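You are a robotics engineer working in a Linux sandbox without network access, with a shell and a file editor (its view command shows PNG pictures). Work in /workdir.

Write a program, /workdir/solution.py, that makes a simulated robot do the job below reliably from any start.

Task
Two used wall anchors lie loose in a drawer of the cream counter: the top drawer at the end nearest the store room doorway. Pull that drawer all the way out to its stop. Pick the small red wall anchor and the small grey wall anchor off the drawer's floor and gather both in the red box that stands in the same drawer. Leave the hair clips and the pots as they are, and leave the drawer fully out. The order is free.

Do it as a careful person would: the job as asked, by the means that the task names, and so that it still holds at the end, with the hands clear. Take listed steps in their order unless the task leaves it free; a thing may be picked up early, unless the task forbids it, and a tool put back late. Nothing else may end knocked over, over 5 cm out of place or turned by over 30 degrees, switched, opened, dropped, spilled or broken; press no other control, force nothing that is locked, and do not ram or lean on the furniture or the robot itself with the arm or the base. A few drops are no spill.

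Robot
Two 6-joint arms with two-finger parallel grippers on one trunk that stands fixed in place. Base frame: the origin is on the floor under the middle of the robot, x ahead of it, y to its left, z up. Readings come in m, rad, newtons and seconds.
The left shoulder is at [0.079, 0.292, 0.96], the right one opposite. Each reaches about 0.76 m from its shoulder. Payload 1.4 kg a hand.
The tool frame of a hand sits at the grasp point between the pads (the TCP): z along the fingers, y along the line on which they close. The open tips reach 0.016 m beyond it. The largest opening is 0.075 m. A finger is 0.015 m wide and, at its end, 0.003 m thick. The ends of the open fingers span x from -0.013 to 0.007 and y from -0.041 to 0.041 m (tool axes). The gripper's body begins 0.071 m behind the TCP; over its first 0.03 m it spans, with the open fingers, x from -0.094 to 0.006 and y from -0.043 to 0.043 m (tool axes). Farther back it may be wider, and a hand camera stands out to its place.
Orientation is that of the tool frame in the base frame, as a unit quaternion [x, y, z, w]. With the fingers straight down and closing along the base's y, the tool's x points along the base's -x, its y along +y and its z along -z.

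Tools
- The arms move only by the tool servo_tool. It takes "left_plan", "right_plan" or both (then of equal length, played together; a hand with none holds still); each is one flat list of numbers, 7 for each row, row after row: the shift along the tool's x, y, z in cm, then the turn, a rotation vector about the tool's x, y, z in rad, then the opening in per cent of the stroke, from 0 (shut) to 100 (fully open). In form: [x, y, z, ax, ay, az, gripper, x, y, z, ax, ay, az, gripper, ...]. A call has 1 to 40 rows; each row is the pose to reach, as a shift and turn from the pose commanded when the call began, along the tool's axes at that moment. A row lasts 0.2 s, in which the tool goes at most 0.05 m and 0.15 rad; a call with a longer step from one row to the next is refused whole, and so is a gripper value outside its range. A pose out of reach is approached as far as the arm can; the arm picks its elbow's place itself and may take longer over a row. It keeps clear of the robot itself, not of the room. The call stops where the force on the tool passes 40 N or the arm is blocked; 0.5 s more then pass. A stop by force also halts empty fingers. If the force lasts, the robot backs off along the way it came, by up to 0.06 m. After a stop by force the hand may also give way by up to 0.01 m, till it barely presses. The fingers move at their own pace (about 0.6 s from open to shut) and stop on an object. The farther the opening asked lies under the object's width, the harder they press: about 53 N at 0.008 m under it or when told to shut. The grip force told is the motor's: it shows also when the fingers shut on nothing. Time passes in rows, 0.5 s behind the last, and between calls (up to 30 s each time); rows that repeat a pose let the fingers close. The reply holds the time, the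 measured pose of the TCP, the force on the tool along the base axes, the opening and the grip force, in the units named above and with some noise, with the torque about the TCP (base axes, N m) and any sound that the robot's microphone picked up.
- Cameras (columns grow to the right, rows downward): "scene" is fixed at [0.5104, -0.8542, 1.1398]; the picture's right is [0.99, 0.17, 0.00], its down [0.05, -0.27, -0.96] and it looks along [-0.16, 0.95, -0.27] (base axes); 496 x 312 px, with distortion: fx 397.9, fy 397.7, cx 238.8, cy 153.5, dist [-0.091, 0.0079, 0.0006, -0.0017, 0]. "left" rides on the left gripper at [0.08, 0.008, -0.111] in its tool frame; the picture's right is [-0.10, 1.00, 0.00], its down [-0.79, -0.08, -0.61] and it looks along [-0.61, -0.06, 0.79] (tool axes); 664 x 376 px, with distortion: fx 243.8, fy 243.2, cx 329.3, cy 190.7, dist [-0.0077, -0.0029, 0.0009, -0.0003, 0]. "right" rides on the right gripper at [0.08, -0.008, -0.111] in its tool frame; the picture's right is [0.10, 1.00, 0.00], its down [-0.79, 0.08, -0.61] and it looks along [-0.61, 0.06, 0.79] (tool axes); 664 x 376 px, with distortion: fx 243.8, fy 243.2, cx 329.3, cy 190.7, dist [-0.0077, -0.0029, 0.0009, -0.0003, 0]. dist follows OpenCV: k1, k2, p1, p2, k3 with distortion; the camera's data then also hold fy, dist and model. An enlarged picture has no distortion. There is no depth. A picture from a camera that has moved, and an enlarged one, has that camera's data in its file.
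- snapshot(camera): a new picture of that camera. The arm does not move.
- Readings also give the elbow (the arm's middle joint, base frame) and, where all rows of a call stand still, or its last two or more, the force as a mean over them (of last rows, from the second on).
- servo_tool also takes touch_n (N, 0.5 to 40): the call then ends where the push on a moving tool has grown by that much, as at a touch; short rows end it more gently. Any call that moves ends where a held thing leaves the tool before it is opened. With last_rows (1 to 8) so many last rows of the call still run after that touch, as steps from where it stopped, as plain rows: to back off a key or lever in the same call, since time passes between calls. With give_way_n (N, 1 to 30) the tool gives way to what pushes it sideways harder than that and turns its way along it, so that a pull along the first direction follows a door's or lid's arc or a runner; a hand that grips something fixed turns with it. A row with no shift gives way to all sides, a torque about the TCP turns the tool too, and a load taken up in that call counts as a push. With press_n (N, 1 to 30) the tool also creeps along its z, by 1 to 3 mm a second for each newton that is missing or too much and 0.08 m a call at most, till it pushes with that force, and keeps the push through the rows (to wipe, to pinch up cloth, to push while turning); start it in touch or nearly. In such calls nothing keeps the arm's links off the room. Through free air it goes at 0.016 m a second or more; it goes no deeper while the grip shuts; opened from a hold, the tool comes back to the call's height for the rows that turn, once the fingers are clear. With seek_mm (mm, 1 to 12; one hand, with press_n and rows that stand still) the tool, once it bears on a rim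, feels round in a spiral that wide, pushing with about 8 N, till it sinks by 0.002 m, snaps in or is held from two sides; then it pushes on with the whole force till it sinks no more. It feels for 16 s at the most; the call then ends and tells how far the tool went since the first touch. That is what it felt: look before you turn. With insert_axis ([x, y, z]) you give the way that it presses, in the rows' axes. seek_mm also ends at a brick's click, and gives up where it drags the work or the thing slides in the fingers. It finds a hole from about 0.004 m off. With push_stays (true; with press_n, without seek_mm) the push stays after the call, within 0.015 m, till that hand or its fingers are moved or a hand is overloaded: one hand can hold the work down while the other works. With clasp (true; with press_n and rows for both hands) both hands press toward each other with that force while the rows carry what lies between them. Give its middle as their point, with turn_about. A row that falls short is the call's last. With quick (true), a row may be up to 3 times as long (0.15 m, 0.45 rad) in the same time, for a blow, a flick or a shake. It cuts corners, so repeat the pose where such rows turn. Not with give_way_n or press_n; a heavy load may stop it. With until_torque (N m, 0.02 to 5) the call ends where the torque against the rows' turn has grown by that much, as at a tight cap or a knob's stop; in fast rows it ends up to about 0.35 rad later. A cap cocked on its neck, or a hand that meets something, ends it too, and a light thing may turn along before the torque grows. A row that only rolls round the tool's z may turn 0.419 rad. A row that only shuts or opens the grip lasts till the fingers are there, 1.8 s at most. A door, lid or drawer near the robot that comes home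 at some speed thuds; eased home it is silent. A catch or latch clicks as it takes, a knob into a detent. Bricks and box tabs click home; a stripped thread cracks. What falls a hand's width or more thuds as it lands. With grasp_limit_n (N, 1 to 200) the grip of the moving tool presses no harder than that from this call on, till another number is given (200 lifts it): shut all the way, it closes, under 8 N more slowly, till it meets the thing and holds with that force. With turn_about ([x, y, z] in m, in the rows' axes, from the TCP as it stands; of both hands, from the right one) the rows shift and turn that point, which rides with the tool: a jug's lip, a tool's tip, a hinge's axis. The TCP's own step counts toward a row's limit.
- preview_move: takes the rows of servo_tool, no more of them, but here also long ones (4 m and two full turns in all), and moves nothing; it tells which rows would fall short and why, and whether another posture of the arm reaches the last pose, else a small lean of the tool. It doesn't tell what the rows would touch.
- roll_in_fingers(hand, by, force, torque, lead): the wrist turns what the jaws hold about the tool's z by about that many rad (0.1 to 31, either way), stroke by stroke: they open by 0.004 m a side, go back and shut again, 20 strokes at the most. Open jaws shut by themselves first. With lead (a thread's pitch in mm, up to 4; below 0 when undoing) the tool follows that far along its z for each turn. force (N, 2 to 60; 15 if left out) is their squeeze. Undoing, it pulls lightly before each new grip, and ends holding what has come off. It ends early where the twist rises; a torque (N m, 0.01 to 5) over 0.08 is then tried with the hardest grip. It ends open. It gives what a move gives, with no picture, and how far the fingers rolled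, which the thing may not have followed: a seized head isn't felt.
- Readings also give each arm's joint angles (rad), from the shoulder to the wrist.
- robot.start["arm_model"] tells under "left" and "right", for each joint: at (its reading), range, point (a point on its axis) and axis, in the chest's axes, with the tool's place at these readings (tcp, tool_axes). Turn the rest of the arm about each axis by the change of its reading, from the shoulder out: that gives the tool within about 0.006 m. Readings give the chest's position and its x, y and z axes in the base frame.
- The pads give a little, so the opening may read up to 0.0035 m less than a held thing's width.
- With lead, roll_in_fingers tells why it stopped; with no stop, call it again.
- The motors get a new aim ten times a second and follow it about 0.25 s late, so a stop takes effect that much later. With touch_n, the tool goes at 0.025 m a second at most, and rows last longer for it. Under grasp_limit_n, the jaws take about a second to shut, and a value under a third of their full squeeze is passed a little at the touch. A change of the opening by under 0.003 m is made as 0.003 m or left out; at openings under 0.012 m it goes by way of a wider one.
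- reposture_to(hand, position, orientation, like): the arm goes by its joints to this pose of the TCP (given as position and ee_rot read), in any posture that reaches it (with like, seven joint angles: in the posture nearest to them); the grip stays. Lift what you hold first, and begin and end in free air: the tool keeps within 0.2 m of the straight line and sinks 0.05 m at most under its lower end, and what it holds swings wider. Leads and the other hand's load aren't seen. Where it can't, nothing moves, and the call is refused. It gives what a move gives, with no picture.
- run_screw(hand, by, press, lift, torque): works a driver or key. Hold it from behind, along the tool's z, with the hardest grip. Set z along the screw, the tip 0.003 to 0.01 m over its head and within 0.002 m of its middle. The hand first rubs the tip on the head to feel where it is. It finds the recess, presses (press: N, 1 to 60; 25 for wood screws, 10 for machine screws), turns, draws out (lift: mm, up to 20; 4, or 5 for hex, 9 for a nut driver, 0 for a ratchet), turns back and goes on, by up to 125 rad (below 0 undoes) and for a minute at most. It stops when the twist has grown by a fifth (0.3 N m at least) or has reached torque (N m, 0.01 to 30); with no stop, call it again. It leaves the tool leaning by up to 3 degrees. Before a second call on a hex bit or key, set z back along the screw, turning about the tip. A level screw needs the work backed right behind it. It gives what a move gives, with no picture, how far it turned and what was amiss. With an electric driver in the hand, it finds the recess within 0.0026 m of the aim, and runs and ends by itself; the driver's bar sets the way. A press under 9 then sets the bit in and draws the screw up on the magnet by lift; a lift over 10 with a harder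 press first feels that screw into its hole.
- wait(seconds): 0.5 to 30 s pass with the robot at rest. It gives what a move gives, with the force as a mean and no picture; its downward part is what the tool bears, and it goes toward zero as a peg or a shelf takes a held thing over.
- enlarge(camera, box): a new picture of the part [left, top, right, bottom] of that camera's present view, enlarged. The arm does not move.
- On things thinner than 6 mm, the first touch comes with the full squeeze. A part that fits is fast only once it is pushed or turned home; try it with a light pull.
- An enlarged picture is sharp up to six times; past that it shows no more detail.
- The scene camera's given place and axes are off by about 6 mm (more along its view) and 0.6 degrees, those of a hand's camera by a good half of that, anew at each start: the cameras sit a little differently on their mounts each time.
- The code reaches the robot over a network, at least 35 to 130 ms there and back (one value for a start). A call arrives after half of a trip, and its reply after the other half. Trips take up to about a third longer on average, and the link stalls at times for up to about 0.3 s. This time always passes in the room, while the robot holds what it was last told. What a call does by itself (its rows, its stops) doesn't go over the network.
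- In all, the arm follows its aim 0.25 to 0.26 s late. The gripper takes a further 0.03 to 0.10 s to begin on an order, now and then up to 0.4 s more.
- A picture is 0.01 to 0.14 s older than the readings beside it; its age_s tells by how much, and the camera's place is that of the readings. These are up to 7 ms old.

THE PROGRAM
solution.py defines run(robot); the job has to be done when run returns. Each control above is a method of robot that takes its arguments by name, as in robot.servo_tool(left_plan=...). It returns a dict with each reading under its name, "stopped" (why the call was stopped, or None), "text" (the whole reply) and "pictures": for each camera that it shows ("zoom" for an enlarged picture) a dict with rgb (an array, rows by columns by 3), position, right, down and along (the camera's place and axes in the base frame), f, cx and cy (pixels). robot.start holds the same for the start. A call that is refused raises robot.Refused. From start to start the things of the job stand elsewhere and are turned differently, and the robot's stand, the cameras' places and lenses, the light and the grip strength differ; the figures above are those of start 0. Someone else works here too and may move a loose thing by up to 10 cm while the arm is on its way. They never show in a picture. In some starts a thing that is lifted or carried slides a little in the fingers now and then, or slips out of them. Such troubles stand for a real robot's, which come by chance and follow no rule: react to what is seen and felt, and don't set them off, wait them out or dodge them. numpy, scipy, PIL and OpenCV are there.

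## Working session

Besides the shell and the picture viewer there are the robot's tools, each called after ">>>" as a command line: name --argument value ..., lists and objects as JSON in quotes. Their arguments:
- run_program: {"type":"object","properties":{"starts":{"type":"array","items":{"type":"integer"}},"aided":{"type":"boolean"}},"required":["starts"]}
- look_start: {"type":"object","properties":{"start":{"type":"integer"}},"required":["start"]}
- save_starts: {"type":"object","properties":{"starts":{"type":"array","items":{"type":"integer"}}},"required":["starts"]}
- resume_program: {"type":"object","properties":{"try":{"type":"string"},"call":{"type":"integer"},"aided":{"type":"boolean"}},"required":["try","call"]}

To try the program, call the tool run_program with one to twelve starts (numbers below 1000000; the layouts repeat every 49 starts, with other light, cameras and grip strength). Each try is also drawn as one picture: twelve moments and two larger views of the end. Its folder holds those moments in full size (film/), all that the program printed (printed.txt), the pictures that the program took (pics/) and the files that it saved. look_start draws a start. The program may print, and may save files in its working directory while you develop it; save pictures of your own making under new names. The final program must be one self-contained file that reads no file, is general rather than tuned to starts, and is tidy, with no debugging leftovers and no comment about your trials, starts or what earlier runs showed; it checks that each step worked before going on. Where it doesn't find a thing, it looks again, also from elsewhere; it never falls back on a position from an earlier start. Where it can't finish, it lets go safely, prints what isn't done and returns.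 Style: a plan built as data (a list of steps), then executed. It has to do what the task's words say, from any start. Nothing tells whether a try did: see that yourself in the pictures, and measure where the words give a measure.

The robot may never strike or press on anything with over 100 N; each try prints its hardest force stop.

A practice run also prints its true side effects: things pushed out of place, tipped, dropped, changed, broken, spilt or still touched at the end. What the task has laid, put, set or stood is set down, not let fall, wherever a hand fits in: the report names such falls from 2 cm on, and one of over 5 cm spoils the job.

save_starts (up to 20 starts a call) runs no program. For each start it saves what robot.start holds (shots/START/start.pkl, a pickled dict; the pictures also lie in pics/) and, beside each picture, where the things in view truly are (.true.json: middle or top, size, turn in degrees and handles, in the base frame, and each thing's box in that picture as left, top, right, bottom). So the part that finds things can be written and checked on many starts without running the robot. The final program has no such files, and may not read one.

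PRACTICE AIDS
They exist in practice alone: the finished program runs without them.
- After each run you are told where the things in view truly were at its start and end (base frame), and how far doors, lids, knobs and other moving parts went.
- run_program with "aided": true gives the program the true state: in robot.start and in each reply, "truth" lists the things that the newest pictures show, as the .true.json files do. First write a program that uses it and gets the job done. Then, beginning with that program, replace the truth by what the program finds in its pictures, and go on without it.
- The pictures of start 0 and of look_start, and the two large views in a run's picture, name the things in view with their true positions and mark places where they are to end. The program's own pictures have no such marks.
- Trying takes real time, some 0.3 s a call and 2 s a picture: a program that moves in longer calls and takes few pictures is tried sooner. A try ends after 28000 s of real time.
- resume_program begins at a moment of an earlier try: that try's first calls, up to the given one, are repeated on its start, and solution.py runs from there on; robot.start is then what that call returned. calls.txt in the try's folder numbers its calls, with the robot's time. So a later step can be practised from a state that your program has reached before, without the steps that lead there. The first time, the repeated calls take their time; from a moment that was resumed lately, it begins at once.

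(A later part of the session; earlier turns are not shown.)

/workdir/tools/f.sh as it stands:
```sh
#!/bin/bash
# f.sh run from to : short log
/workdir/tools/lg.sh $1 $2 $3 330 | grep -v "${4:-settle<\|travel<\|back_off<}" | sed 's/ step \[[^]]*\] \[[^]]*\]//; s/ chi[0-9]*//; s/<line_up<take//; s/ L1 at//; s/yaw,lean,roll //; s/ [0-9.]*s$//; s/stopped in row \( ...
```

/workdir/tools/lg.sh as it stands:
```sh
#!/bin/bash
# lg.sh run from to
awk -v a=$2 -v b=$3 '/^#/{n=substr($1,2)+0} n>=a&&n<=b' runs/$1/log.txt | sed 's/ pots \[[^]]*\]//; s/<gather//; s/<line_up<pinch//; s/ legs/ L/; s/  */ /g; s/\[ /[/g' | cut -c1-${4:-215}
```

View /workdir/runs/020_start4913/film.png

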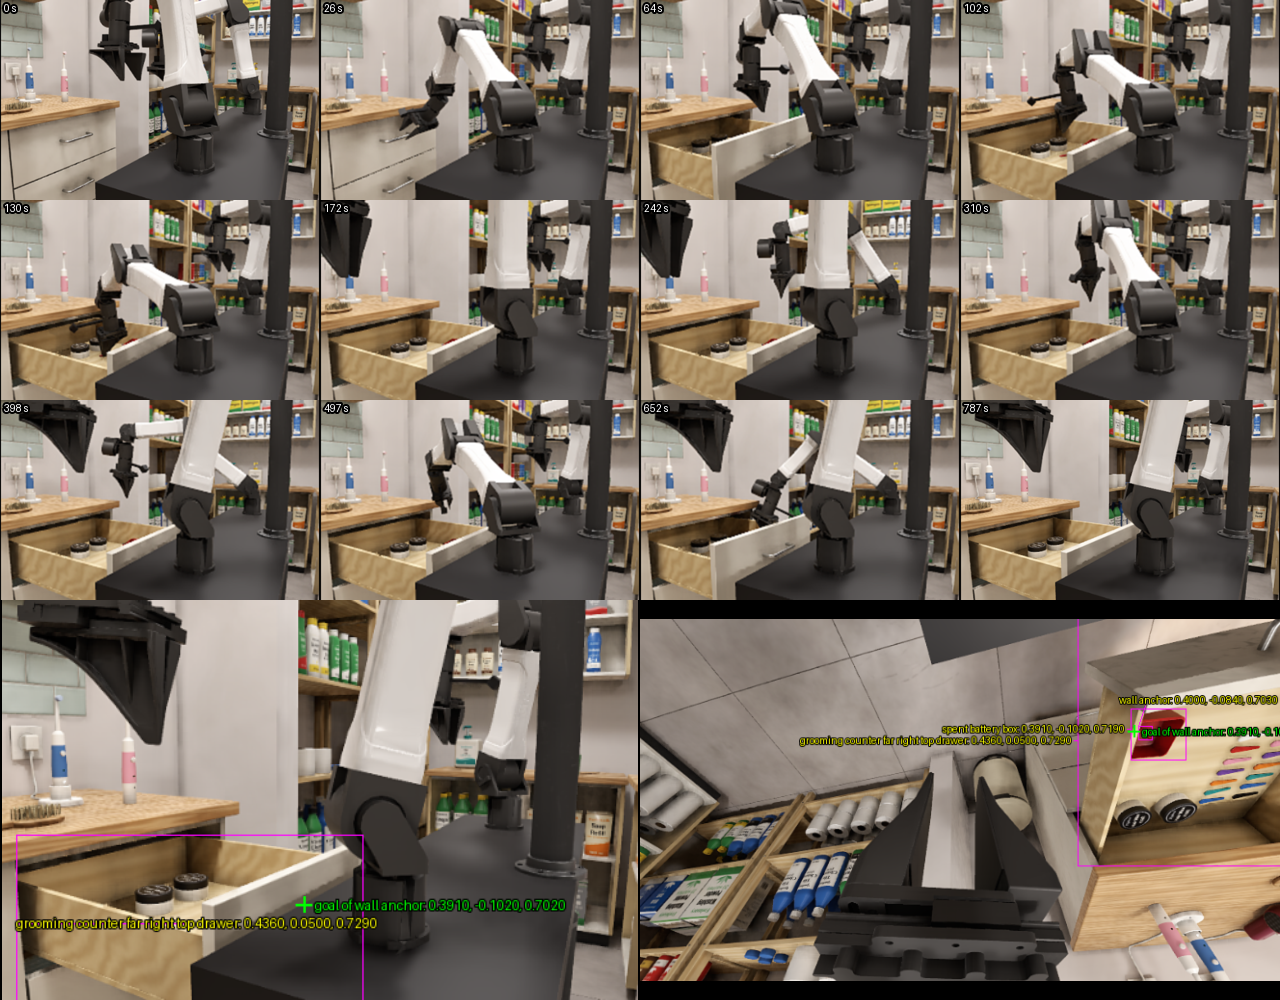

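```bash
cd /workdir; tools/f.sh 020_start4913 168 179 NOTHING | cut -c1-140; echo; tools/f.sh 020_start4950 50 82 'travel<survey\|travel<park' | cut -c1-140; echo; tools/f.sh 020_start4962 50 150 | grep -v LOOK | cut -c1-120; for r in 018_start1030 015_start16 013_start15 016_start1008 018_start1031; do echo $r $(grep LOOK runs/$r/log.txt | grep -o 'box([^)]*)' | sed -n 3p) $(grep -o 'grey([^)]*)' runs/$r/log.txt | tail -1); done
```

```text
#168 LOOK r True 94/121 out 386.7 box(349 -147 y101) grey(335 -208 y174 n3)
#169 t644 r settle<close_in [317.9 -213. 762.3] lag [-6.8 -3.4 -11.2] 1.5d F [0.1 -0.5 2.1] w 28.2 
#170 t646 r settle<close_in [318.8 -212.7 765. ] lag [-11.7 -6.1 -18. ] 2.2d F [-5.4 -2.5 0.6] w 28.2 
#171 t648 r settle<close_in [321.3 -212.5 769.1] lag [-14.3 -8.5 -19.4] 3.0d F [-5.9 -2.8 1.4] w 28.2 
#172 t652 r settle<close_in [327.4 -212.9 740. ] lag [2.6 -3.3 9.5] 1.5d F [0.5 -1.3 10.5] w 27.9 
#173 t654 r settle<close_in [327.8 -212.5 739.8] lag [5.3 -5.8 17.3] 1.5d F [1.1 -1.4 14.7] w 28.2 
#174 t655 r settle<close_in [333.2 -211.7 740.1] lag [13.3 -7.4 24.5] 2.7d F [0.7 -4.1 16.6] w 28.2 
#175 LOOK r True 69/93 out 386.7 grey(335 -208 y174 n3)
#176 t665 r travel<survey<search L2 at [231. -217.2 785.8] lag [-52.7 -43.8 -68.6] 20.1d F [3.1 -0.3 -1.7] w 15.2 FORCE row 19
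TROUBLE the right hand was stopped: FORCE row 19
#177 t669 r travel<survey<search [138. -137.4 860.5] lag [-32. -17.4 -59.5] 18.9d F [2.3 1.7 -1.1] w 0.0 
#178 t672 r travel<survey<search [169.3 -120.6 921.3] lag [-0.7 -0.6 1.3] 0.5d F [2.4 2.2 -0.2] w 0.0 
#179 LOOK r True 254/278 out 388.1 box(168 -154 y83) grey(333 -206 y179 n4)
 GRASP right [150. 45. -24.] off 0.0 open 0.02 cost 10.70 z 715.0

#50 t160 l touch_down<lower [198.2 -94.9 718.3] lag [3.6 0.6 6.5] 0.7d F [0.1 0.5 1.2] w 7.9 
#51 t162 l grip<let_go [197.7 -95.1 716.6] lag [3.1 0.5 4.8] 0.7d F [-0.2 0.2 0.7] w 18.0 
#52 t165 l back_off<let_go [195.6 -92.9 778.8] lag [-2.1 2.2 -10.2] 1.0d F [0.9 -1. -2.4] w 18.0 
#53 LOOK l True 112/163 out 387.2 box(211 -97 y180) grey(281 -197 y174 n4)
 GRASP right [-85. 0. 0.] off 0.0 open 0.064 cost 3.79 z 712.0
#55 t189 r travel<close_in L2 at [280.6 -192.9 773.4] lag [-0.1 3.9 3.4] 0.8d F [-13.9 -6.7 1.7] w 64.1 
#56 LOOK r True 148/169 out 387.6 box(207 -96 y1) grey(281 -197 y174 n4)
#57 t195 r settle<close_in [281.4 -196. 769.7] lag [0.4 0.9 -0.3] 0.7d F [-16.5 -9.6 0.4] w 64.1 
#58 LOOK r True 116/139 out 387.4 box(207 -96 y1) grey(281 -197 y174 n4)
#59 t202 r settle<close_in [263.2 -205.3 749. ] lag [-14.7 -6.9 -20.7] 4.0d F [8.5 3.6 -2.8] w 64.1 
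#60 t204 r settle<close_in [265.8 -204.2 759. ] lag [-11.1 -4.6 -23.4] 3.1d F [-21.7 -12.7 -3.2] w 64.1 
#61 t205 r settle<close_in [259.8 -206.8 746. ] lag [-15.2 -10.8 -36.1] 4.9d F [9.3 5.5 -2.4] w 64.1 FORCE row 4
TROUBLE something holds up the right hand
 GRASP right [180. 30. -20.] off -5.0 open 0.02 cost 4.39 z 716.4
#62 t219 r travel<close_in L2 at [260.5 -195.9 824.9] lag [-7.5 -6.5 -21.5] 3.2d F [-0.2 -1.8 0.1] w 20.5 
#63 t221 r travel<close_in [265.3 -192.6 835.2] lag [-2.7 -3.1 -11.2] 1.4d F [0.5 0.3 -1.7] w 20.5 
#64 LOOK r True 166/177 out 387.2 box(206 -100 y0) grey(281 -197 y174 n4)
#65 t229 r travel<close_in L2 at [269.2 -186.9 778.8] lag [1.4 2.5 4.5] 0.6d F [-0.6 -0.5 1.6] w 20.5 
#66 LOOK r True 104/112 out 387.4 box(203 -101 y1) grey(269 -197 y176 n5)
 GRASP right [-85. 0. 0.] off 0.0 open 0.064 cost 3.97 z 712.0
#68 t249 r travel<close_in L3 at [271.4 -196.9 772.3] lag [2. -0.1 2.3] 1.3d F [-8.5 -3.6 1. ] w 63.5 
#69 LOOK r True 165/178 out 387.9 box(208 -102 y179) grey(269 -197 y176 n5)
#70 t255 r settle<close_in [271.4 -196.4 771.3] lag [1.4 0.3 1.3] 1.3d F [-2.5 -1. -0.1] w 63.5 
#71 LOOK r True 158/169 out 388.0 box(207 -100 y0) grey(269 -197 y176 n5)
#72 t261 r settle<close_in [269.7 -197.1 768.3] lag [-0.4 -0.3 -1.7] 0.7d F [-2.1 -0.6 1.1] w 63.5 
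#73 t264 r settle<close_in [273.2 -196. 733.2] lag [3.1 0.8 6.2] 0.9d F [-2. -0.7 1. ] w 63.5 
#74 t265 r settle<close_in [267.8 -198.9 719.6] lag [0.2 -1.4 -2.2] 0.8d F [3.4 1.8 0.1] w 63.5 
#75 t267 r settle<close_in [271. -196. 729.2] lag [1.5 -0.3 1.2] 0.8d F [-6.9 -3.8 1.3] w 63.5 
#76 LOOK r True 97/103 out 388.1 box(207 -100 y0) grey(269 -197 y176 n5)
#77 t272 r touch_down<take [271.2 -196.5 709.9] lag [2.5 -0. 4.1] 0.8d F [-4.3 -3.4 3.2] w 63.5 
#78 t274 r grip<take [270.5 -197.1 710.2] lag [1.7 -0.6 4.4] 0.8d F [-8.3 -3.9 2.1] w 43.7 
#79 t276 r grip<take [271.3 -196.9 710. ] lag [2.5 -0.5 4.2] 0.7d F [1.4 0.2 1.5] w 37.6 
 RELEASE [0. -18.] [90. 0. 0. 9. 2.1] z 722.1
#80 t282 r carry_to_box [269.8 -197.9 770.4] lag [-0.4 -1.2 -9.6] 1.0d F [-1. -0.8 -1.5] w 37.6 
#81 t285 r travel<carry_to_box [208.5 -122.1 773.6] lag [-0.8 -3.6 -10.5] 1.4d F [1.6 0.5 -1.5] w 37.6 
#82 LOOK r True 86/95 out 388.5 box(211 -102 y180)

#50 t177 l carry_to_box [321.3 -51.6 773.8] lag [-2.3 1. -9.4] 1.0d F [0.6 -0.8 -1.6] w 7.1 
#56 t197 l touch_down<lower [234. -134. 717.7] lag [0.5 0.1 6.8] 0.4d F [-3.4 2.6 1.6] w 7.1 
#57 t199 l grip<let_go [234.5 -133.7 718.1] lag [1. 0.4 7.2] 0.3d F [-0.8 1.3 -0.5] w 18.0 
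 GRASP right [160. 30. -24.] off 10.0 open 0.02 cost 7.38 z 716.7
#75 t274 r touch_down<take [334.9 -189.7 715.3] lag [3.3 6.2 12.3] 0.9d F [-2.1 -0.3 3.9] w 20.1 
#76 t276 r grip<take [336.6 -191.6 716.1] lag [4.9 4.3 13.1] 1.1d F [-1.3 -0.8 3.3] w 14.9 
#77 t278 r grip<take [336.2 -192.4 713.3] lag [4.5 3.5 10.3] 1.2d F [-0.6 -0.1 2.5] w 0.0 
#78 t279 r grip<take [338.2 -188.4 716.3] lag [6.6 7.5 13.3] 2.0d F [-2.8 -1. -1.4] w 14.9 FORCE row 1
TROUBLE the fingers missed the anchor
 GRASP left [150. 45. -24.] off -5.0 open 0.02 cost 12.94 z 715.0
#100 t365 l touch_down<take [329.4 -192.2 722. ] lag [11. 9.4 22.7] 2.0d F [-6.5 8.6 6.2] w 19.8 
#101 t367 l touch_down<take [332.5 -193.1 719.1] lag [23.9 10.3 33.5] 3.5d F [2.1 3.6 8.3] w 20.1 
#102 t369 l grip<take [332.8 -194.6 718.6] lag [24.2 8.8 33. ] 3.6d F [-2.8 6.7 7.3] w 14.9 
#103 t371 l grip<take [329.7 -199.5 718.3] lag [21.1 3.9 32.6] 3.8d F [2.9 0.4 5.3] w 0.0 
#104 t373 l grip<take [334.7 -192.7 715.9] lag [26.1 10.8 30.2] 4.9d F [-0.8 4.8 5.4] w 19.8 
TROUBLE the fingers missed the anchor
 GRASP left [170. 35. -20.] off -5.0 open 0.02 cost 10.36 z 716.0
#120 t435 l touch_down<take [329.9 -198.6 720.5] lag [19.9 18.6 18. ] 3.6d F [1.2 4.9 6.2] w 19.5 
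#121 t436 l touch_down<take [331.6 -199.6 716.5] lag [26.2 21. 25.1] 4.1d F [-2.7 9.2 10.3] w 19.5 
#122 t438 l grip<take [332.1 -201.7 717. ] lag [26.7 18.9 25.5] 4.5d F [4.7 3.2 6.9] w 13.9 
#123 t440 l grip<take [333.4 -208.2 719.2] lag [28. 12.5 27.8] 4.7d F [3. 3.5 5.5] w 0.0 
#124 t442 l grip<take [337.1 -200. 715.2] lag [31.6 20.6 23.7] 5.6d F [3.5 2.3 6.2] w 19.5 
TROUBLE the fingers missed the anchor
 GRASP right [180. 35. -24.] off -10.0 open 0.02 cost 9.09 z 716.3
#140 t507 r touch_down<take [335.2 -192. 716.6] lag [8.7 -3.2 9.2] 1.4d F [-4.5 -3.1 4.8] w 19.8 
#141 t510 r grip<take [334.7 -191.6 715.9] lag [8.2 -2.8 8.5] 1.2d F [-2.3 -1.5 4. ] w 14.9 
#142 t512 r grip<take [336.4 -192.5 716.6] lag [9.9 -3.7 9.2] 1.4d F [-2.7 -1.2 3.3] w 6.8 
 RELEASE [-24. -9.] [0. 30. -10. 2. 1.] z 724.5
#143 t516 r carry_to_box [334.2 -194.7 768.9] lag [-1.7 -3.3 -15.4] 1.3d F [-0.3 1. -3.1] w 6.8 
#150 t534 r touch_down<lower [240.3 -165.8 723.2] lag [5.6 -5.4 -0.1] 0.9d F [-1.3 -1.1 1.6] w 6.8 
018_start1030 box(211 -98 y0) grey(278 -196 y176 n7)
015_start16 box(187 -76 y180) grey(211 -188 y166 n9)
013_start15 box(133 -129 y19) grey(324 -189 y106 n5)
016_start1008 box(151 -155 y163) grey(334 -131 y75 n5)
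018_start1031 box(125 -144 y143) grey(276 -177 y149 n4)
```

```bash
cd /workdir; ls; wc -l src/*.py tools/*; cat tools/build.sh tools/final.sh
```

```text
pics
runs
shots
solution.py
src
src_v1
src_v2
src_v3
src_v4
start0
tools
view
   272 src/a_model.py
   316 src/b_see.py
   283 src/c_find.py
   218 src/d_move.py
   462 src/e_task.py
     4 tools/build.sh
    34 tools/bundle.py
    16 tools/cache.py
    57 tools/dev.py
    48 tools/dev2.py
     3 tools/ed.py
     8 tools/endpic.py
     3 tools/f.sh
     3 tools/final.sh
   169 tools/fit0.py
    31 tools/geo.py
     3 tools/lg.sh
    67 tools/lib0.py
    81 tools/mock.py
    16 tools/mont.py
    12 tools/mv.py
    17 tools/mv2.py
  1551 tools/prog.py
    31 tools/replay.py
    22 tools/rp.py
    11 tools/sm.py
    10 tools/t1.py
    28 tools/t10.py
    21 tools/t11.py
     9 tools/t12.py
    17 tools/t13.py
    18 tools/t14.py
     9 tools/t15.py
    14 tools/t16.py
    10 tools/t17.py
    10 tools/t18.py
    30 tools/t19.py
    40 tools/t2.py
    26 tools/t20.py
    17 tools/t21.py
    12 tools/t22.py
    12 tools/t23.py
     9 tools/t24.py
    21 tools/t25.py
    10 tools/t26.py
    17 tools/t27.py
     5 tools/t28.py
    27 tools/t3.py
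    37 tools/t30.py
     9 tools/t31.py
    24 tools/t4.py
    28 tools/t5.py
    35 tools/t6.py
    47 tools/t7.py
    31 tools/t8.py
    16 tools/t9.py
  4337 total
#!/bin/bash
# build.sh [devtail]
cd /workdir; cat src/[a-y]_*.py > tools/prog.py
if [ -n "$1" ]; then cat tools/prog.py "$@" > solution.py; fi
#!/bin/bash
# the clean program
cd /workdir; cat src/[a-y]_*.py | grep -v '# DEV$' | python -c "import sys;open('solution.py','w').write(sys.stdin.read().rstrip()+'\n')"
```

```bash
cd /workdir; cat src/e_task.py
```

```text
# ------------------------------------------------------------------------------------------------------ the job

HANDLE_OPENING, HOOK_Z = 0.038, 0.821
STAND_OFF, HOVER, LAST_LOOK, CARRY = 0.13, 0.058, 0.015, 0.062
TOUCH, SQUEEZE, LET_GO = 20, 25, 0.009

Pinch = namedtuple("Pinch", "turns skews rolls offsets opening width cost")
Grasp = namedtuple("Grasp", "colour hand pose pinch sink cost")

LEANS = np.arange(-20, 46, 5)
ACROSS = Pinch([0, 180], np.arange(-30, 31, 10), np.arange(-24, 25, 4), np.linspace(-0.01, 0.01, 5),
               0.028, 2 * ANCHOR_RADIUS, 0)
END_TO_END = Pinch([90, -90], np.arange(-15, 16, 5), np.arange(-9, 10, 3), np.linspace(-0.006, 0.006, 9),
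                   0.064, ANCHOR_LENGTH, 2)
PINCHES = [ACROSS, ACROSS._replace(opening=0.02, cost=0.5), END_TO_END, END_TO_END._replace(opening=0.053, cost=2.8)]


class Job(Hands):
    """The steps of the job and the checks of their results. A step that cannot go on raises Trouble."""

    def __init__(self, robot):
        super().__init__(robot)
        self.grasp, self.tried, self.viewpoints, self.stop = None, [], [], np.inf

    def find_counter(self):
        lookouts = [None] + [(x, lean, turn) for x, lean in ((0.31, 20), (0.25, 5)) for turn in (0, 30, -30)]
        waiting = list(SIDE)
        for lookout in lookouts:
            for hand in list(waiting):
                if lookout is not None:
                    x, lean, turn = lookout
                    goal = frame([x, 0.19 * SIDE[hand], 1.02], hand_axes([turn, lean, 0]))
                    self.play(hand, [np.linspace(arm_joints(hand, self.aim[hand]), arm_joints(hand, goal), 10)])
                if self.look(hand):
                    waiting.remove(hand)
            if self.estimate.located and (lookout is not None or not waiting):
                return
        raise Trouble("the counter is not in sight")

    def most_out(self):
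        """How far the drawer can come before its front would meet the robot's beam."""
        outs = np.arange(0.1, TRAVEL + 0.0005, 0.001)
        corners = grid(FACE - outs, [-HALF_FRONT, HALF_FRONT], [PANEL_TOP])
        ahead = carried(inv(self.estimate.robot_frame()), corners)[:, 0].reshape(-1, 2).min(1)
        return outs[ahead > BEAM[1, 0]].max(initial=0.1)

    def plan_pull(self):
        """The hand and the poses with which to take the handle and pull it as far as there is room for the hand."""
        now, plans = self.estimate.out, []
        distances = 0.33, 0.3, 0.27, 0.24, 0.21
        for hand, side, first, last, far in product(SIDE, (1, -1), (45, 35, 55), (20, 30), distances):
            outs = np.linspace(now, far, 6)
            leans = np.interp(outs, [0.08, far], [first, last])
            poses = frame(grid(-outs, [0], [HANDLE_Z]), hand_axes(side * grid([-90], [0], leans)))
            q, room = self.estimate.joints(hand, np.r_[[poses[0] @ pose((0, 0, -0.1))], poses])
            if far > now and far < self.most_out() - 0.02 and room.min() > 0.03:
                merit = far + min(room.min(), 0.25) / 2 - abs(first - 45) / 500 - last / 2000
                plans.append((merit, hand, poses, q, outs))
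        for _, hand, poses, q, outs in sorted(plans, key=lambda plan: -plan[0]):
            beam = block_distance(arm_balls(hand, q[-1], HANDLE_OPENING)[0], BEAM[None]).min()
            gaps = [self.clearance(hand, row, HANDLE_OPENING, np.r_[furniture(out), surroundings(out)[1:]])
                    for row, out in zip(q[1:], outs)]
            if beam > 0.045 and min(gaps) > 0.003:
                return hand, poses
        raise Trouble("no hand reaches the drawer's handle")

    def pull_handle(self):
        hand, poses = self.plan_pull()
        self.use(hand)
        for back in 0.1, 0.14, 0.08:
            self.travel(hand, poses[0] @ pose((0, 0, -back)), HANDLE_OPENING)
            if self.look(hand):
                break
        else:
            raise Trouble("the handle is not where it was seen")
        poses[0, 0, 3] = -self.estimate.out
        self.settle(hand, poses[0] @ pose((0, 0, -0.03)), 0.003, speed=0.1)
        try:
            self.settle(hand, poses[0], 0.005, touch_n=TOUCH)
            if not 0.006 < self.grip(hand, 0, grasp_limit_n=200) < 0.014:
                raise Trouble("the fingers missed the handle")
            self.play(hand, [self.estimate.joints(hand, np.r_[[self.aimed(hand)], poses[1:]])[0]], speed=0.07)
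            self.estimate.set_out(-self.tool(hand)[0, 3], 0.005 if self.width(hand) > 0.006 else 0.05)
            self.slide(hand, self.tool(hand))
        finally:
            self.grip(hand, HANDLE_OPENING)
            self.back_off(hand, -0.04 * self.tool(hand)[:3, 2])
        self.look(hand)

    def draw_to_stop(self):
        """The handle ends up too near the robot for a hand, so the last stretch is pulled from behind the front."""
        most = self.most_out()
        if most < TRAVEL - 0.015 and self.estimate.out > most - 0.01:
            raise Trouble("the robot's own frame stands in the drawer's way")
        tries = grid([0, 0.06, -0.06], [0, 8, 16])

        def hooked(behind, high=HOOK_Z):
            return frame(np.c_[np.full(len(tries), PANEL_BACK + behind), tries[:, 0], np.full(len(tries), high)],
                         hand_axes(np.outer(tries[:, 1], [0, 1, 0])))

        way, plans = np.stack([hooked(0.035 - self.estimate.out, high) for high in (0.9, HOOK_Z)], 1), {}
        for hand in SIDE:
            cost = np.abs(tries) @ [2, 0.05] + 0.5 * (hand in self.parked) + self.strain(hand, hooked(-most))
            plans[hand] = self.cheapest(hand, way, cost, lambda q: self.clearance(hand, q, 0, self.blocks()),
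                                        0.012, 0.004)
        hand = min(plans, key=lambda h: plans[h][1])
        choice = plans[hand][0]
        if choice is None:
            raise Trouble("no hand reaches behind the drawer's front")
        self.use(hand)
        self.travel(hand, way[choice, 0], 0)
        self.look(hand)
        self.settle(hand, hooked(0.035 - self.estimate.out, 0.9)[choice], 0.008)
        self.settle(hand, hooked(0.035 - self.estimate.out)[choice], 0.008, speed=0.08)
        reached = self.estimate.out - 0.01
        for aim in np.arange(max(self.estimate.out, most - 0.02), most + 0.11, 0.015):
            stopped = self.slide(hand, hooked(FINGER_FRONT - aim)[choice], speed=0.05)
            edge = carried(self.tool(hand), np.array([[FINGER_FRONT, 0, HOOK_Z - PANEL_TOP]]))[0]
            before, reached = reached, PANEL_BACK - edge[0]
            stalled = stopped or (reached > most - 0.012 and reached - before < 0.004)
            if stalled:
                break
        self.estimate.set_out(min(reached, TRAVEL), 0.006)
        self.back_off(hand, [0.03, 0, 0], 0.08 * UP)
        if not self.look(hand):
            self.survey(self.open_floor())
        if stalled and self.estimate.out > TRAVEL - 0.006:
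            self.stop = min(self.estimate.out, TRAVEL)

    def is_fully_out(self):
        return self.estimate.out > self.stop - 0.003

    def open_floor(self):
        """The floor that is not under the worktop, without what the box and the pots stand on."""
        floor = MAP[..., 0] < self.estimate.out + TOP_FRONT
        for outline in self.contents.outlines():
            floor &= norm(MAP - outline[:, :2].mean(0)) > np.ptp(outline[:, :2], axis=0).mean() / 2 + 0.018
        return floor

    def covered(self, hand, poses, spots):
        """Whether the furniture, the box or a pot hides each spot from the camera, at each pose of the hand."""
        blocks = np.r_[furniture(self.estimate.out), self.contents.blocks() - [self.estimate.out, 0, 0]]
        return hidden((poses @ self.estimate.mount[hand])[:, None, :3, 3], spots, blocks)

    def survey(self, wanted):
        """Looks from a new place from which most of the wanted part of the floor is in sight."""
        spots = at_height(INSIDE[::14, ::14][wanted[::14, ::14]], LYING) - [self.estimate.out, 0, 0]
        tries = grid([0.1, 0.17, 0.24, 0.31], np.linspace(-0.18, 0.18, 7), [0.92, 0.97],
                     np.arange(-75, 76, 25), [0, 12, 25], [0])
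        poses = frame(tries[:, :3] - [self.estimate.out, 0, 0], hand_axes(tries[:, 3:]))
        plans = {}
        for hand in SIDE:
            view, cameras = self.last_view[hand], poses @ self.estimate.mount[hand]
            view.mask_hand(self.estimate.mount[hand], 0)
            eyes = cameras[:, None, :3, 3]
            shown = view.in_sight(view.pixels(spots, cameras)) & ~self.covered(hand, poses, spots)
            worth = (shown * np.minimum(0.36 / norm(spots - eyes), 1) ** 2).sum(1) / max(len(spots), 1)
            again = sum(np.exp(-(norm(eyes[:, 0] - eye) / 0.06) ** 2) for eye in self.viewpoints[-4:])
            plans[hand] = self.cheapest(hand, poses[:, None], 4 * (1 - worth) + again + self.swing_cost(hand, poses),
                                        lambda q: self.clearance(hand, q, 0, self.blocks()), 0.03, 0.015)
        hand = min(plans, key=lambda h: plans[h][1])
        if plans[hand][0] is None:
            raise Trouble("no hand can look into the drawer")
        self.use(hand)
        self.travel(hand, poses[plans[hand][0]], 0)
        self.look(hand)
        self.viewpoints.append(self.last_view[hand].pose[:3, 3])

    def search(self, found):
        """Looks over the whole floor, view by view, till `found` says so."""
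        self.contents.unseen[:] = True
        for _ in range(5):
            wanted = self.contents.unseen & self.open_floor()
            if found() or wanted.sum() < 600:
                break
            self.survey(wanted)
        return found()

    def look_over(self):
        """Shows whether the drawer has crept in or an anchor still lies on its floor."""
        self.estimate.set_out(self.estimate.out, 0.003)
        self.survey(self.open_floor())

    def pinch_poses(self, anchor, pinch):
        """Poses for a pinch, with the tip of one open finger on the floor; their costs, and how far they sink as the
        fingers shut."""
        turn, skew, lean, roll, off = grid(pinch.turns, pinch.skews, LEANS, pinch.rolls, pinch.offsets).T
        axes = hand_axes(np.c_[np.degrees(anchor.angle) + turn + skew, lean, roll])
        height = -(finger_tips(pinch.width) @ axes[:, 2].T).min(0)
        depth = (height - ANCHOR_RADIUS) / -axes[:, 2, 2]
        aside = off[:, None] * heading(anchor.angle + np.radians(turn))
        middle = at_height(anchor.centre - [self.estimate.out, 0], LYING)
        poses = frame(middle + aside - depth[:, None] * axes[..., 2], axes)
        cost = pinch.cost + (skew / 22) ** 2 + ((lean - 8) / 35) ** 2 + (roll / 14) ** 2 + (off / 0.011) ** 2
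        if pinch.width == ANCHOR_LENGTH:
            ends = middle + np.outer([-0.5, 0.5], ANCHOR_LENGTH * heading(anchor.angle))
            x, _, z = carried(inv(poses), ends).T
            bite = np.min([TIP - z, FINGER_FRONT - x, x - np.interp(z, FINGER_Z, FINGER_BACK)], (0, 1))
            cost += np.where(bite < 0.0015, np.inf, 5 * (1 - bite / ANCHOR_RADIUS) ** 2)
        sink = (pinch.opening - pinch.width) / 2 * np.abs(axes[:, 2, 1])
        self.tries = np.c_[turn + skew, lean, roll, off]  # DEV
        return shifted(poses, sink[:, None] * UP), cost, sink

    def plan_grasp(self, seen, colour):
        """The best way to pinch the anchor, if there is one; ways that were tried in vain count for less. Where
        nothing else is left, a finger may brush what is beside the anchor."""
        anchor, best = seen._replace(centre=seen.centre - into_wall(seen)), None
        things, blocks = self.contents.distance(spare=seen), self.blocks(floor=False)
        points = anchor_points(anchor) - [self.estimate.out, 0, 0]
        for pinch, hand in product(PINCHES, SIDE):
            poses, cost, sink = self.pinch_poses(anchor, pinch)
            ways = np.stack([shifted(poses, up * UP) for up in (0, 0.025, HOVER)], 1)
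            cost += self.swing_cost(hand, ways[:, 2]) + 0.6 * self.covered(hand, ways[:, 1], points).mean(1)
            for tried in self.tried:
                cost += 0.6 * (tried.hand == hand) * np.exp(-(norm(between(tried.pose, poses)[:, 3:]) / 0.4) ** 2)
            k, cost = self.cheapest(hand, ways, cost, lambda q: self.clearance(hand, q, pinch.opening, blocks, things),
                                    0.008, -0.004, best.cost if best else np.inf)
            if k is not None:
                best = Grasp(colour, hand, shifted(poses[k], at_height(into_wall(seen), 0)), pinch, sink[k], cost)
                self.note = self.tries[k]  # DEV
        return best

    def stand_off(self, hand, goal):
        """The highest pose above the goal that is in reach and clear."""
        poses = shifted(goal, np.linspace(STAND_OFF, HOVER, 6)[:, None] * UP)
        q, room = self.estimate.joints(hand, poses)
        fine = (room > 0.04) & (self.clearance(hand, q, 0.03, self.blocks()) > 0.008)
        return poses[fine.argmax() if fine.any() else -1]

    def close_in(self, colour):
        """Comes down over the anchor and looks at each height; gives the grasp, or None if the anchor is elsewhere."""
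        anchor = self.contents.anchors[colour]
        grasp = self.plan_grasp(anchor, colour)
        if grasp is None:
            self.survey(norm(MAP - anchor.centre) < 0.05)
            raise Trouble("there is no room to take the anchor")
        hand, goal, opening = grasp.hand, grasp.pose, grasp.pinch.opening
        self.use(hand)
        near = self.is_above(hand, goal, STAND_OFF, 0.06, 0.6)
        for height in (HOVER, LAST_LOOK) if near else (STAND_OFF, HOVER, LAST_LOOK):
            if height == STAND_OFF:
                self.travel(hand, self.stand_off(hand, goal), opening)
            elif height == HOVER and not self.is_above(hand, goal, HOVER, 0.012, 0.15):
                self.travel(hand, shifted(goal, HOVER * UP), opening, speed=0.12)
            else:
                self.settle(hand, shifted(goal, HOVER * UP), 0.007, opening=opening)
            if height == LAST_LOOK:
                self.settle(hand, shifted(goal, LAST_LOOK * UP), 0.003, touch_n=TOUCH)
            if not self.look(hand):
                self.survey(norm(MAP - anchor.centre) < 0.05)
                return None
            seen = self.contents.anchors[colour]
            if seen is None or not lies_as(seen, anchor):
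                return None
            goal = shifted(grasp.pose, at_height(seen.centre - anchor.centre, 0))
        return grasp._replace(pose=goal)

    def line_up(self, colour):
        contents = self.contents
        for _ in range(6):
            if not self.search(lambda: contents.anchors[colour] is not None and contents.box is not None):
                raise Trouble("the red box is not in sight" if contents.box is None else "the anchor is not in sight")
            if (anchor := contents.anchors[colour]).sightings < 2:
                self.survey(norm(MAP - anchor.centre) < 0.05)
                if contents.anchors[colour] is anchor:
                    contents.anchors[colour] = None
            elif (grasp := self.close_in(colour)) is not None and contents.box is not None:
                return grasp
        raise Trouble("the anchor could not be lined up")

    def touch_down(self, hand, goal, press):
        """Goes down to the goal, with the command leading as it does now and `press` metres farther."""
        for _ in range(2):
            miss = goal[:3, 3] - self.tool(hand)[:3, 3]
            self.slide(hand, shifted(self.aimed(hand), miss - press * UP), touch_n=TOUCH)
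            if self.tool(hand)[2, 3] < goal[2, 3] + 0.003:
                break
        return self.tool(hand)[2, 3] - goal[2, 3]

    def holds(self):
        grasp = self.grasp
        if grasp is None or self.opening[grasp.hand] > 0:
            return False
        return -0.005 < self.width(grasp.hand) - grasp.pinch.width < 0.003

    def check_hold(self):
        if not self.holds():
            raise Trouble("the anchor has slipped out of the fingers")

    def load_points(self):
        """Where in the drawer the anchor is, or would be, that the hand took."""
        hand = self.grasp.hand
        return carried(self.tool(hand), self.load[hand]) + [self.estimate.out, 0, 0]

    def take(self, colour):
        grasp = self.line_up(colour)
        hand, contents = grasp.hand, self.contents
        self.tried.append(grasp)
        if self.touch_down(hand, grasp.pose, 0.005 + grasp.sink) > 0.005:
            self.back_off(hand, HOVER * UP)
            raise Trouble("the fingers did not reach the drawer's floor")
        self.grip(hand, grasp.pinch.width + 0.006)
        self.grip(hand, 0, grasp_limit_n=SQUEEZE)
        load = carried(inv(self.tool(hand)), anchor_points(contents.anchors[colour]) - [self.estimate.out, 0, 0])
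        self.grasp, contents.anchors[colour] = grasp, None
        contents.boxed.pop(colour, None)
        if not self.holds():
            self.grip(hand, grasp.pinch.opening)
            self.back_off(hand, HOVER * UP)
            raise Trouble("the fingers missed the anchor")
        self.load[hand] = load * [1, grasp.pinch.width == ANCHOR_LENGTH, 1]

    def plan_release(self):
        """The best pose in which to lay what the hand holds on the box's floor, beside what lies there. Only where
        the hand does not fit that deep does it stay a little higher."""
        hand, box, boxed = self.grasp.hand, self.contents.box, list(self.contents.boxed.values())
        things, blocks = self.contents.distance(), self.blocks(floor=False)
        opening, load = self.grasp.pinch.width + LET_GO, self.load[hand]
        tries = grid(np.linspace(-0.024, 0.024, 5), np.linspace(-0.018, 0.018, 5), np.arange(-180, 180, 15),
                     np.arange(-20, 41, 10), np.arange(-20, 21, 10))
        axes = hand_axes(tries[:, 2:] + [np.degrees(box[2]) % 15, 0, 0])
        places = carried(box_frame(box), at_height(tries[:, :2], 0))[:, :2] - (axes @ load.mean(0))[:, :2]
        laid = carried(inv(box_frame(box)) @ frame(at_height(places, 0), axes), load)[..., :2]
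        cost = (axes[:, 2] @ unit(load[-1] - load[0]) / 0.35) ** 2 + (tries[:, 4] / 30) ** 2
        cost += 0 if boxed else 0.3 * (1 - np.abs(tries[:, 0]) / 0.024)
        for other in boxed:
            cost += 1.5 * np.maximum(1 - norm(laid[:, :, None] - other[:, :2]).min((1, 2)) / 0.028, 0)
        tips, under = (finger_tips(opening) @ axes[:, 2].T).min(0), (load @ axes[:, 2].T).min(0) - ANCHOR_RADIUS
        best, limit = None, np.inf
        for above, extra in (0.002, 0), (0.009, 0.3), (0.015, 1), (0.03, 5):
            if extra < limit:
                heights = BOX_FLOOR + np.maximum(0.002 - tips, above - under)
                poses = frame(np.c_[places - [self.estimate.out, 0], heights], axes)
                ways = np.stack([shifted(poses, up * UP) for up in (0, 0.02, 0.04, CARRY)], 1)
                k, limit = self.cheapest(hand, ways, cost + extra + 2 * self.swing_cost(hand, ways[:, -1]),
                                         lambda q: self.clearance(hand, q, opening, blocks, things),
                                         0.012, 0.001, limit)
                best = best if k is None else poses[k]
                self.note = self.note if k is None else np.r_[tries[k], 1000 * above, limit]  # DEV
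        if best is None:
            raise Trouble("there is no room to reach into the box")
        return best

    def carry_to_box(self):
        """Carries the anchor low to the box, following that if it has moved; gives the pose to let go in."""
        hand, contents, goal = self.grasp.hand, self.contents, self.plan_release()
        self.slide(hand, shifted(self.grasp.pose, (CARRY + 0.006) * UP), speed=0.09)
        for _ in range(4):
            self.check_hold()
            box = contents.box
            self.travel(hand, shifted(goal, CARRY * UP), speed=0.12)
            self.look(hand)
            self.check_hold()
            if contents.box is None:
                break
            if same_place(contents.box, box):
                return shifted(goal, at_height(contents.box[:2] - box[:2], 0))
            goal = self.plan_release()
        raise Trouble("the red box is not where it was seen")

    def lower(self, goal):
        """Sets the anchor down; tells how far above the goal the hand came to rest."""
        hand = self.grasp.hand
        if self.tool(hand)[2, 3] > goal[2, 3] + 0.02:
            self.settle(hand, shifted(goal, (CARRY - 0.008) * UP), 0.005)
            self.settle(hand, shifted(goal, 0.016 * UP), 0.005, touch_n=TOUCH)
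        return self.touch_down(hand, goal, 0.001)

    def let_go(self):
        """Opens the fingers and rises. An anchor that left them over the box is booked as lying in it."""
        grasp, contents = self.grasp, self.contents
        if contents.box is not None:
            points = carried(inv(box_frame(contents.box)), self.load_points())
            if (np.abs(points.mean(0)[:2]) < BOX_HALF + 0.01).all():
                contents.boxed[grasp.colour] = points
        self.load[grasp.hand] = NOTHING
        self.grip(grasp.hand, grasp.pinch.width + LET_GO)
        self.back_off(grasp.hand, max(FLOOR + TIP + CARRY + 0.015 - self.tool(grasp.hand)[2, 3], 0) * UP)

    def look_for_stray(self, colour):
        self.search(lambda: self.contents.anchors[colour] is not None)

    def gather(self, colour):
        self.take(colour)
        if self.lower(self.carry_to_box()) > 0.015:
            raise Trouble("the anchor could not be set down")
        self.check_hold()
        box = self.contents.box
        self.let_go()
        self.tried.clear()
        self.look(self.grasp.hand)
        if self.contents.box is None or not same_place(self.contents.box, box):
            self.look_for_stray(colour)

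    def recover(self):
        """After trouble, an anchor that is still held is laid back where it was taken, and one that fell is sought."""
        grasp = self.grasp
        if grasp is None or not len(self.load[grasp.hand]):
            return
        with suppress(Trouble):
            if self.holds() and not self.is_above(grasp.hand, grasp.pose, CARRY, 0.012, 0.15):
                self.travel(grasp.hand, shifted(grasp.pose, CARRY * UP), speed=0.12)
            if self.holds():
                self.lower(grasp.pose)
        self.let_go()
        self.look_for_stray(grasp.colour)

    def withdraw(self):
        for hand in sorted(SIDE, key=lambda h: h in self.parked):
            self.park(hand)

    def is_gathered(self, colour):
        return colour in self.contents.boxed and self.contents.anchors[colour] is None


Step = namedtuple("Step", "name action done tries needed")


def gather_step(colour):
    return Step(f"put the {colour} anchor in the box", lambda job: job.gather(colour),
                lambda job: job.is_gathered(colour), 5, False)


WORK = [
    Step("find the cream counter", Job.find_counter, lambda job: job.estimate.located, 1, True),
    Step("pull the drawer out by its handle", Job.pull_handle, lambda job: job.estimate.out > 0.17, 3, True),
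    Step("bring the drawer to its stop", Job.draw_to_stop, Job.is_fully_out, 3, False),
    gather_step("red"),
    gather_step("grey"),
]
REVIEW = Step("look the drawer over", Job.look_over, None, 1, False)
LEAVE = Step("take the hands away", Job.withdraw, lambda job: len(job.parked) == len(SIDE), 3, False)
PLAN = WORK + [REVIEW] + WORK


def execute(job, step):
    """Tries a step till its result checks out; gives the reason if it never does."""
    reason = "its result did not check out"
    for _ in range(step.tries):
        if step.done is not None and step.done(job):
            break
        try:
            step.action(job)
        except (Trouble, job.robot.Refused) as trouble:
            reason = str(trouble)
            print("TROUBLE", step.name, "-", reason)  # DEV
            with suppress(Trouble, job.robot.Refused):
                job.recover()
    return None if step.done is None or step.done(job) else reason


def run(robot):
    job, reasons = Job(robot), {}
    for step in PLAN:
        reasons[step.name] = execute(job, step)
        if reasons[step.name] and step.needed:
            break
    if job.estimate.located:
        reasons[LEAVE.name] = execute(job, LEAVE)
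    for step in WORK + [LEAVE]:
        if not step.done(job):
            print(f"Not done: {step.name} ({reasons.get(step.name) or 'an earlier step failed'})")
```

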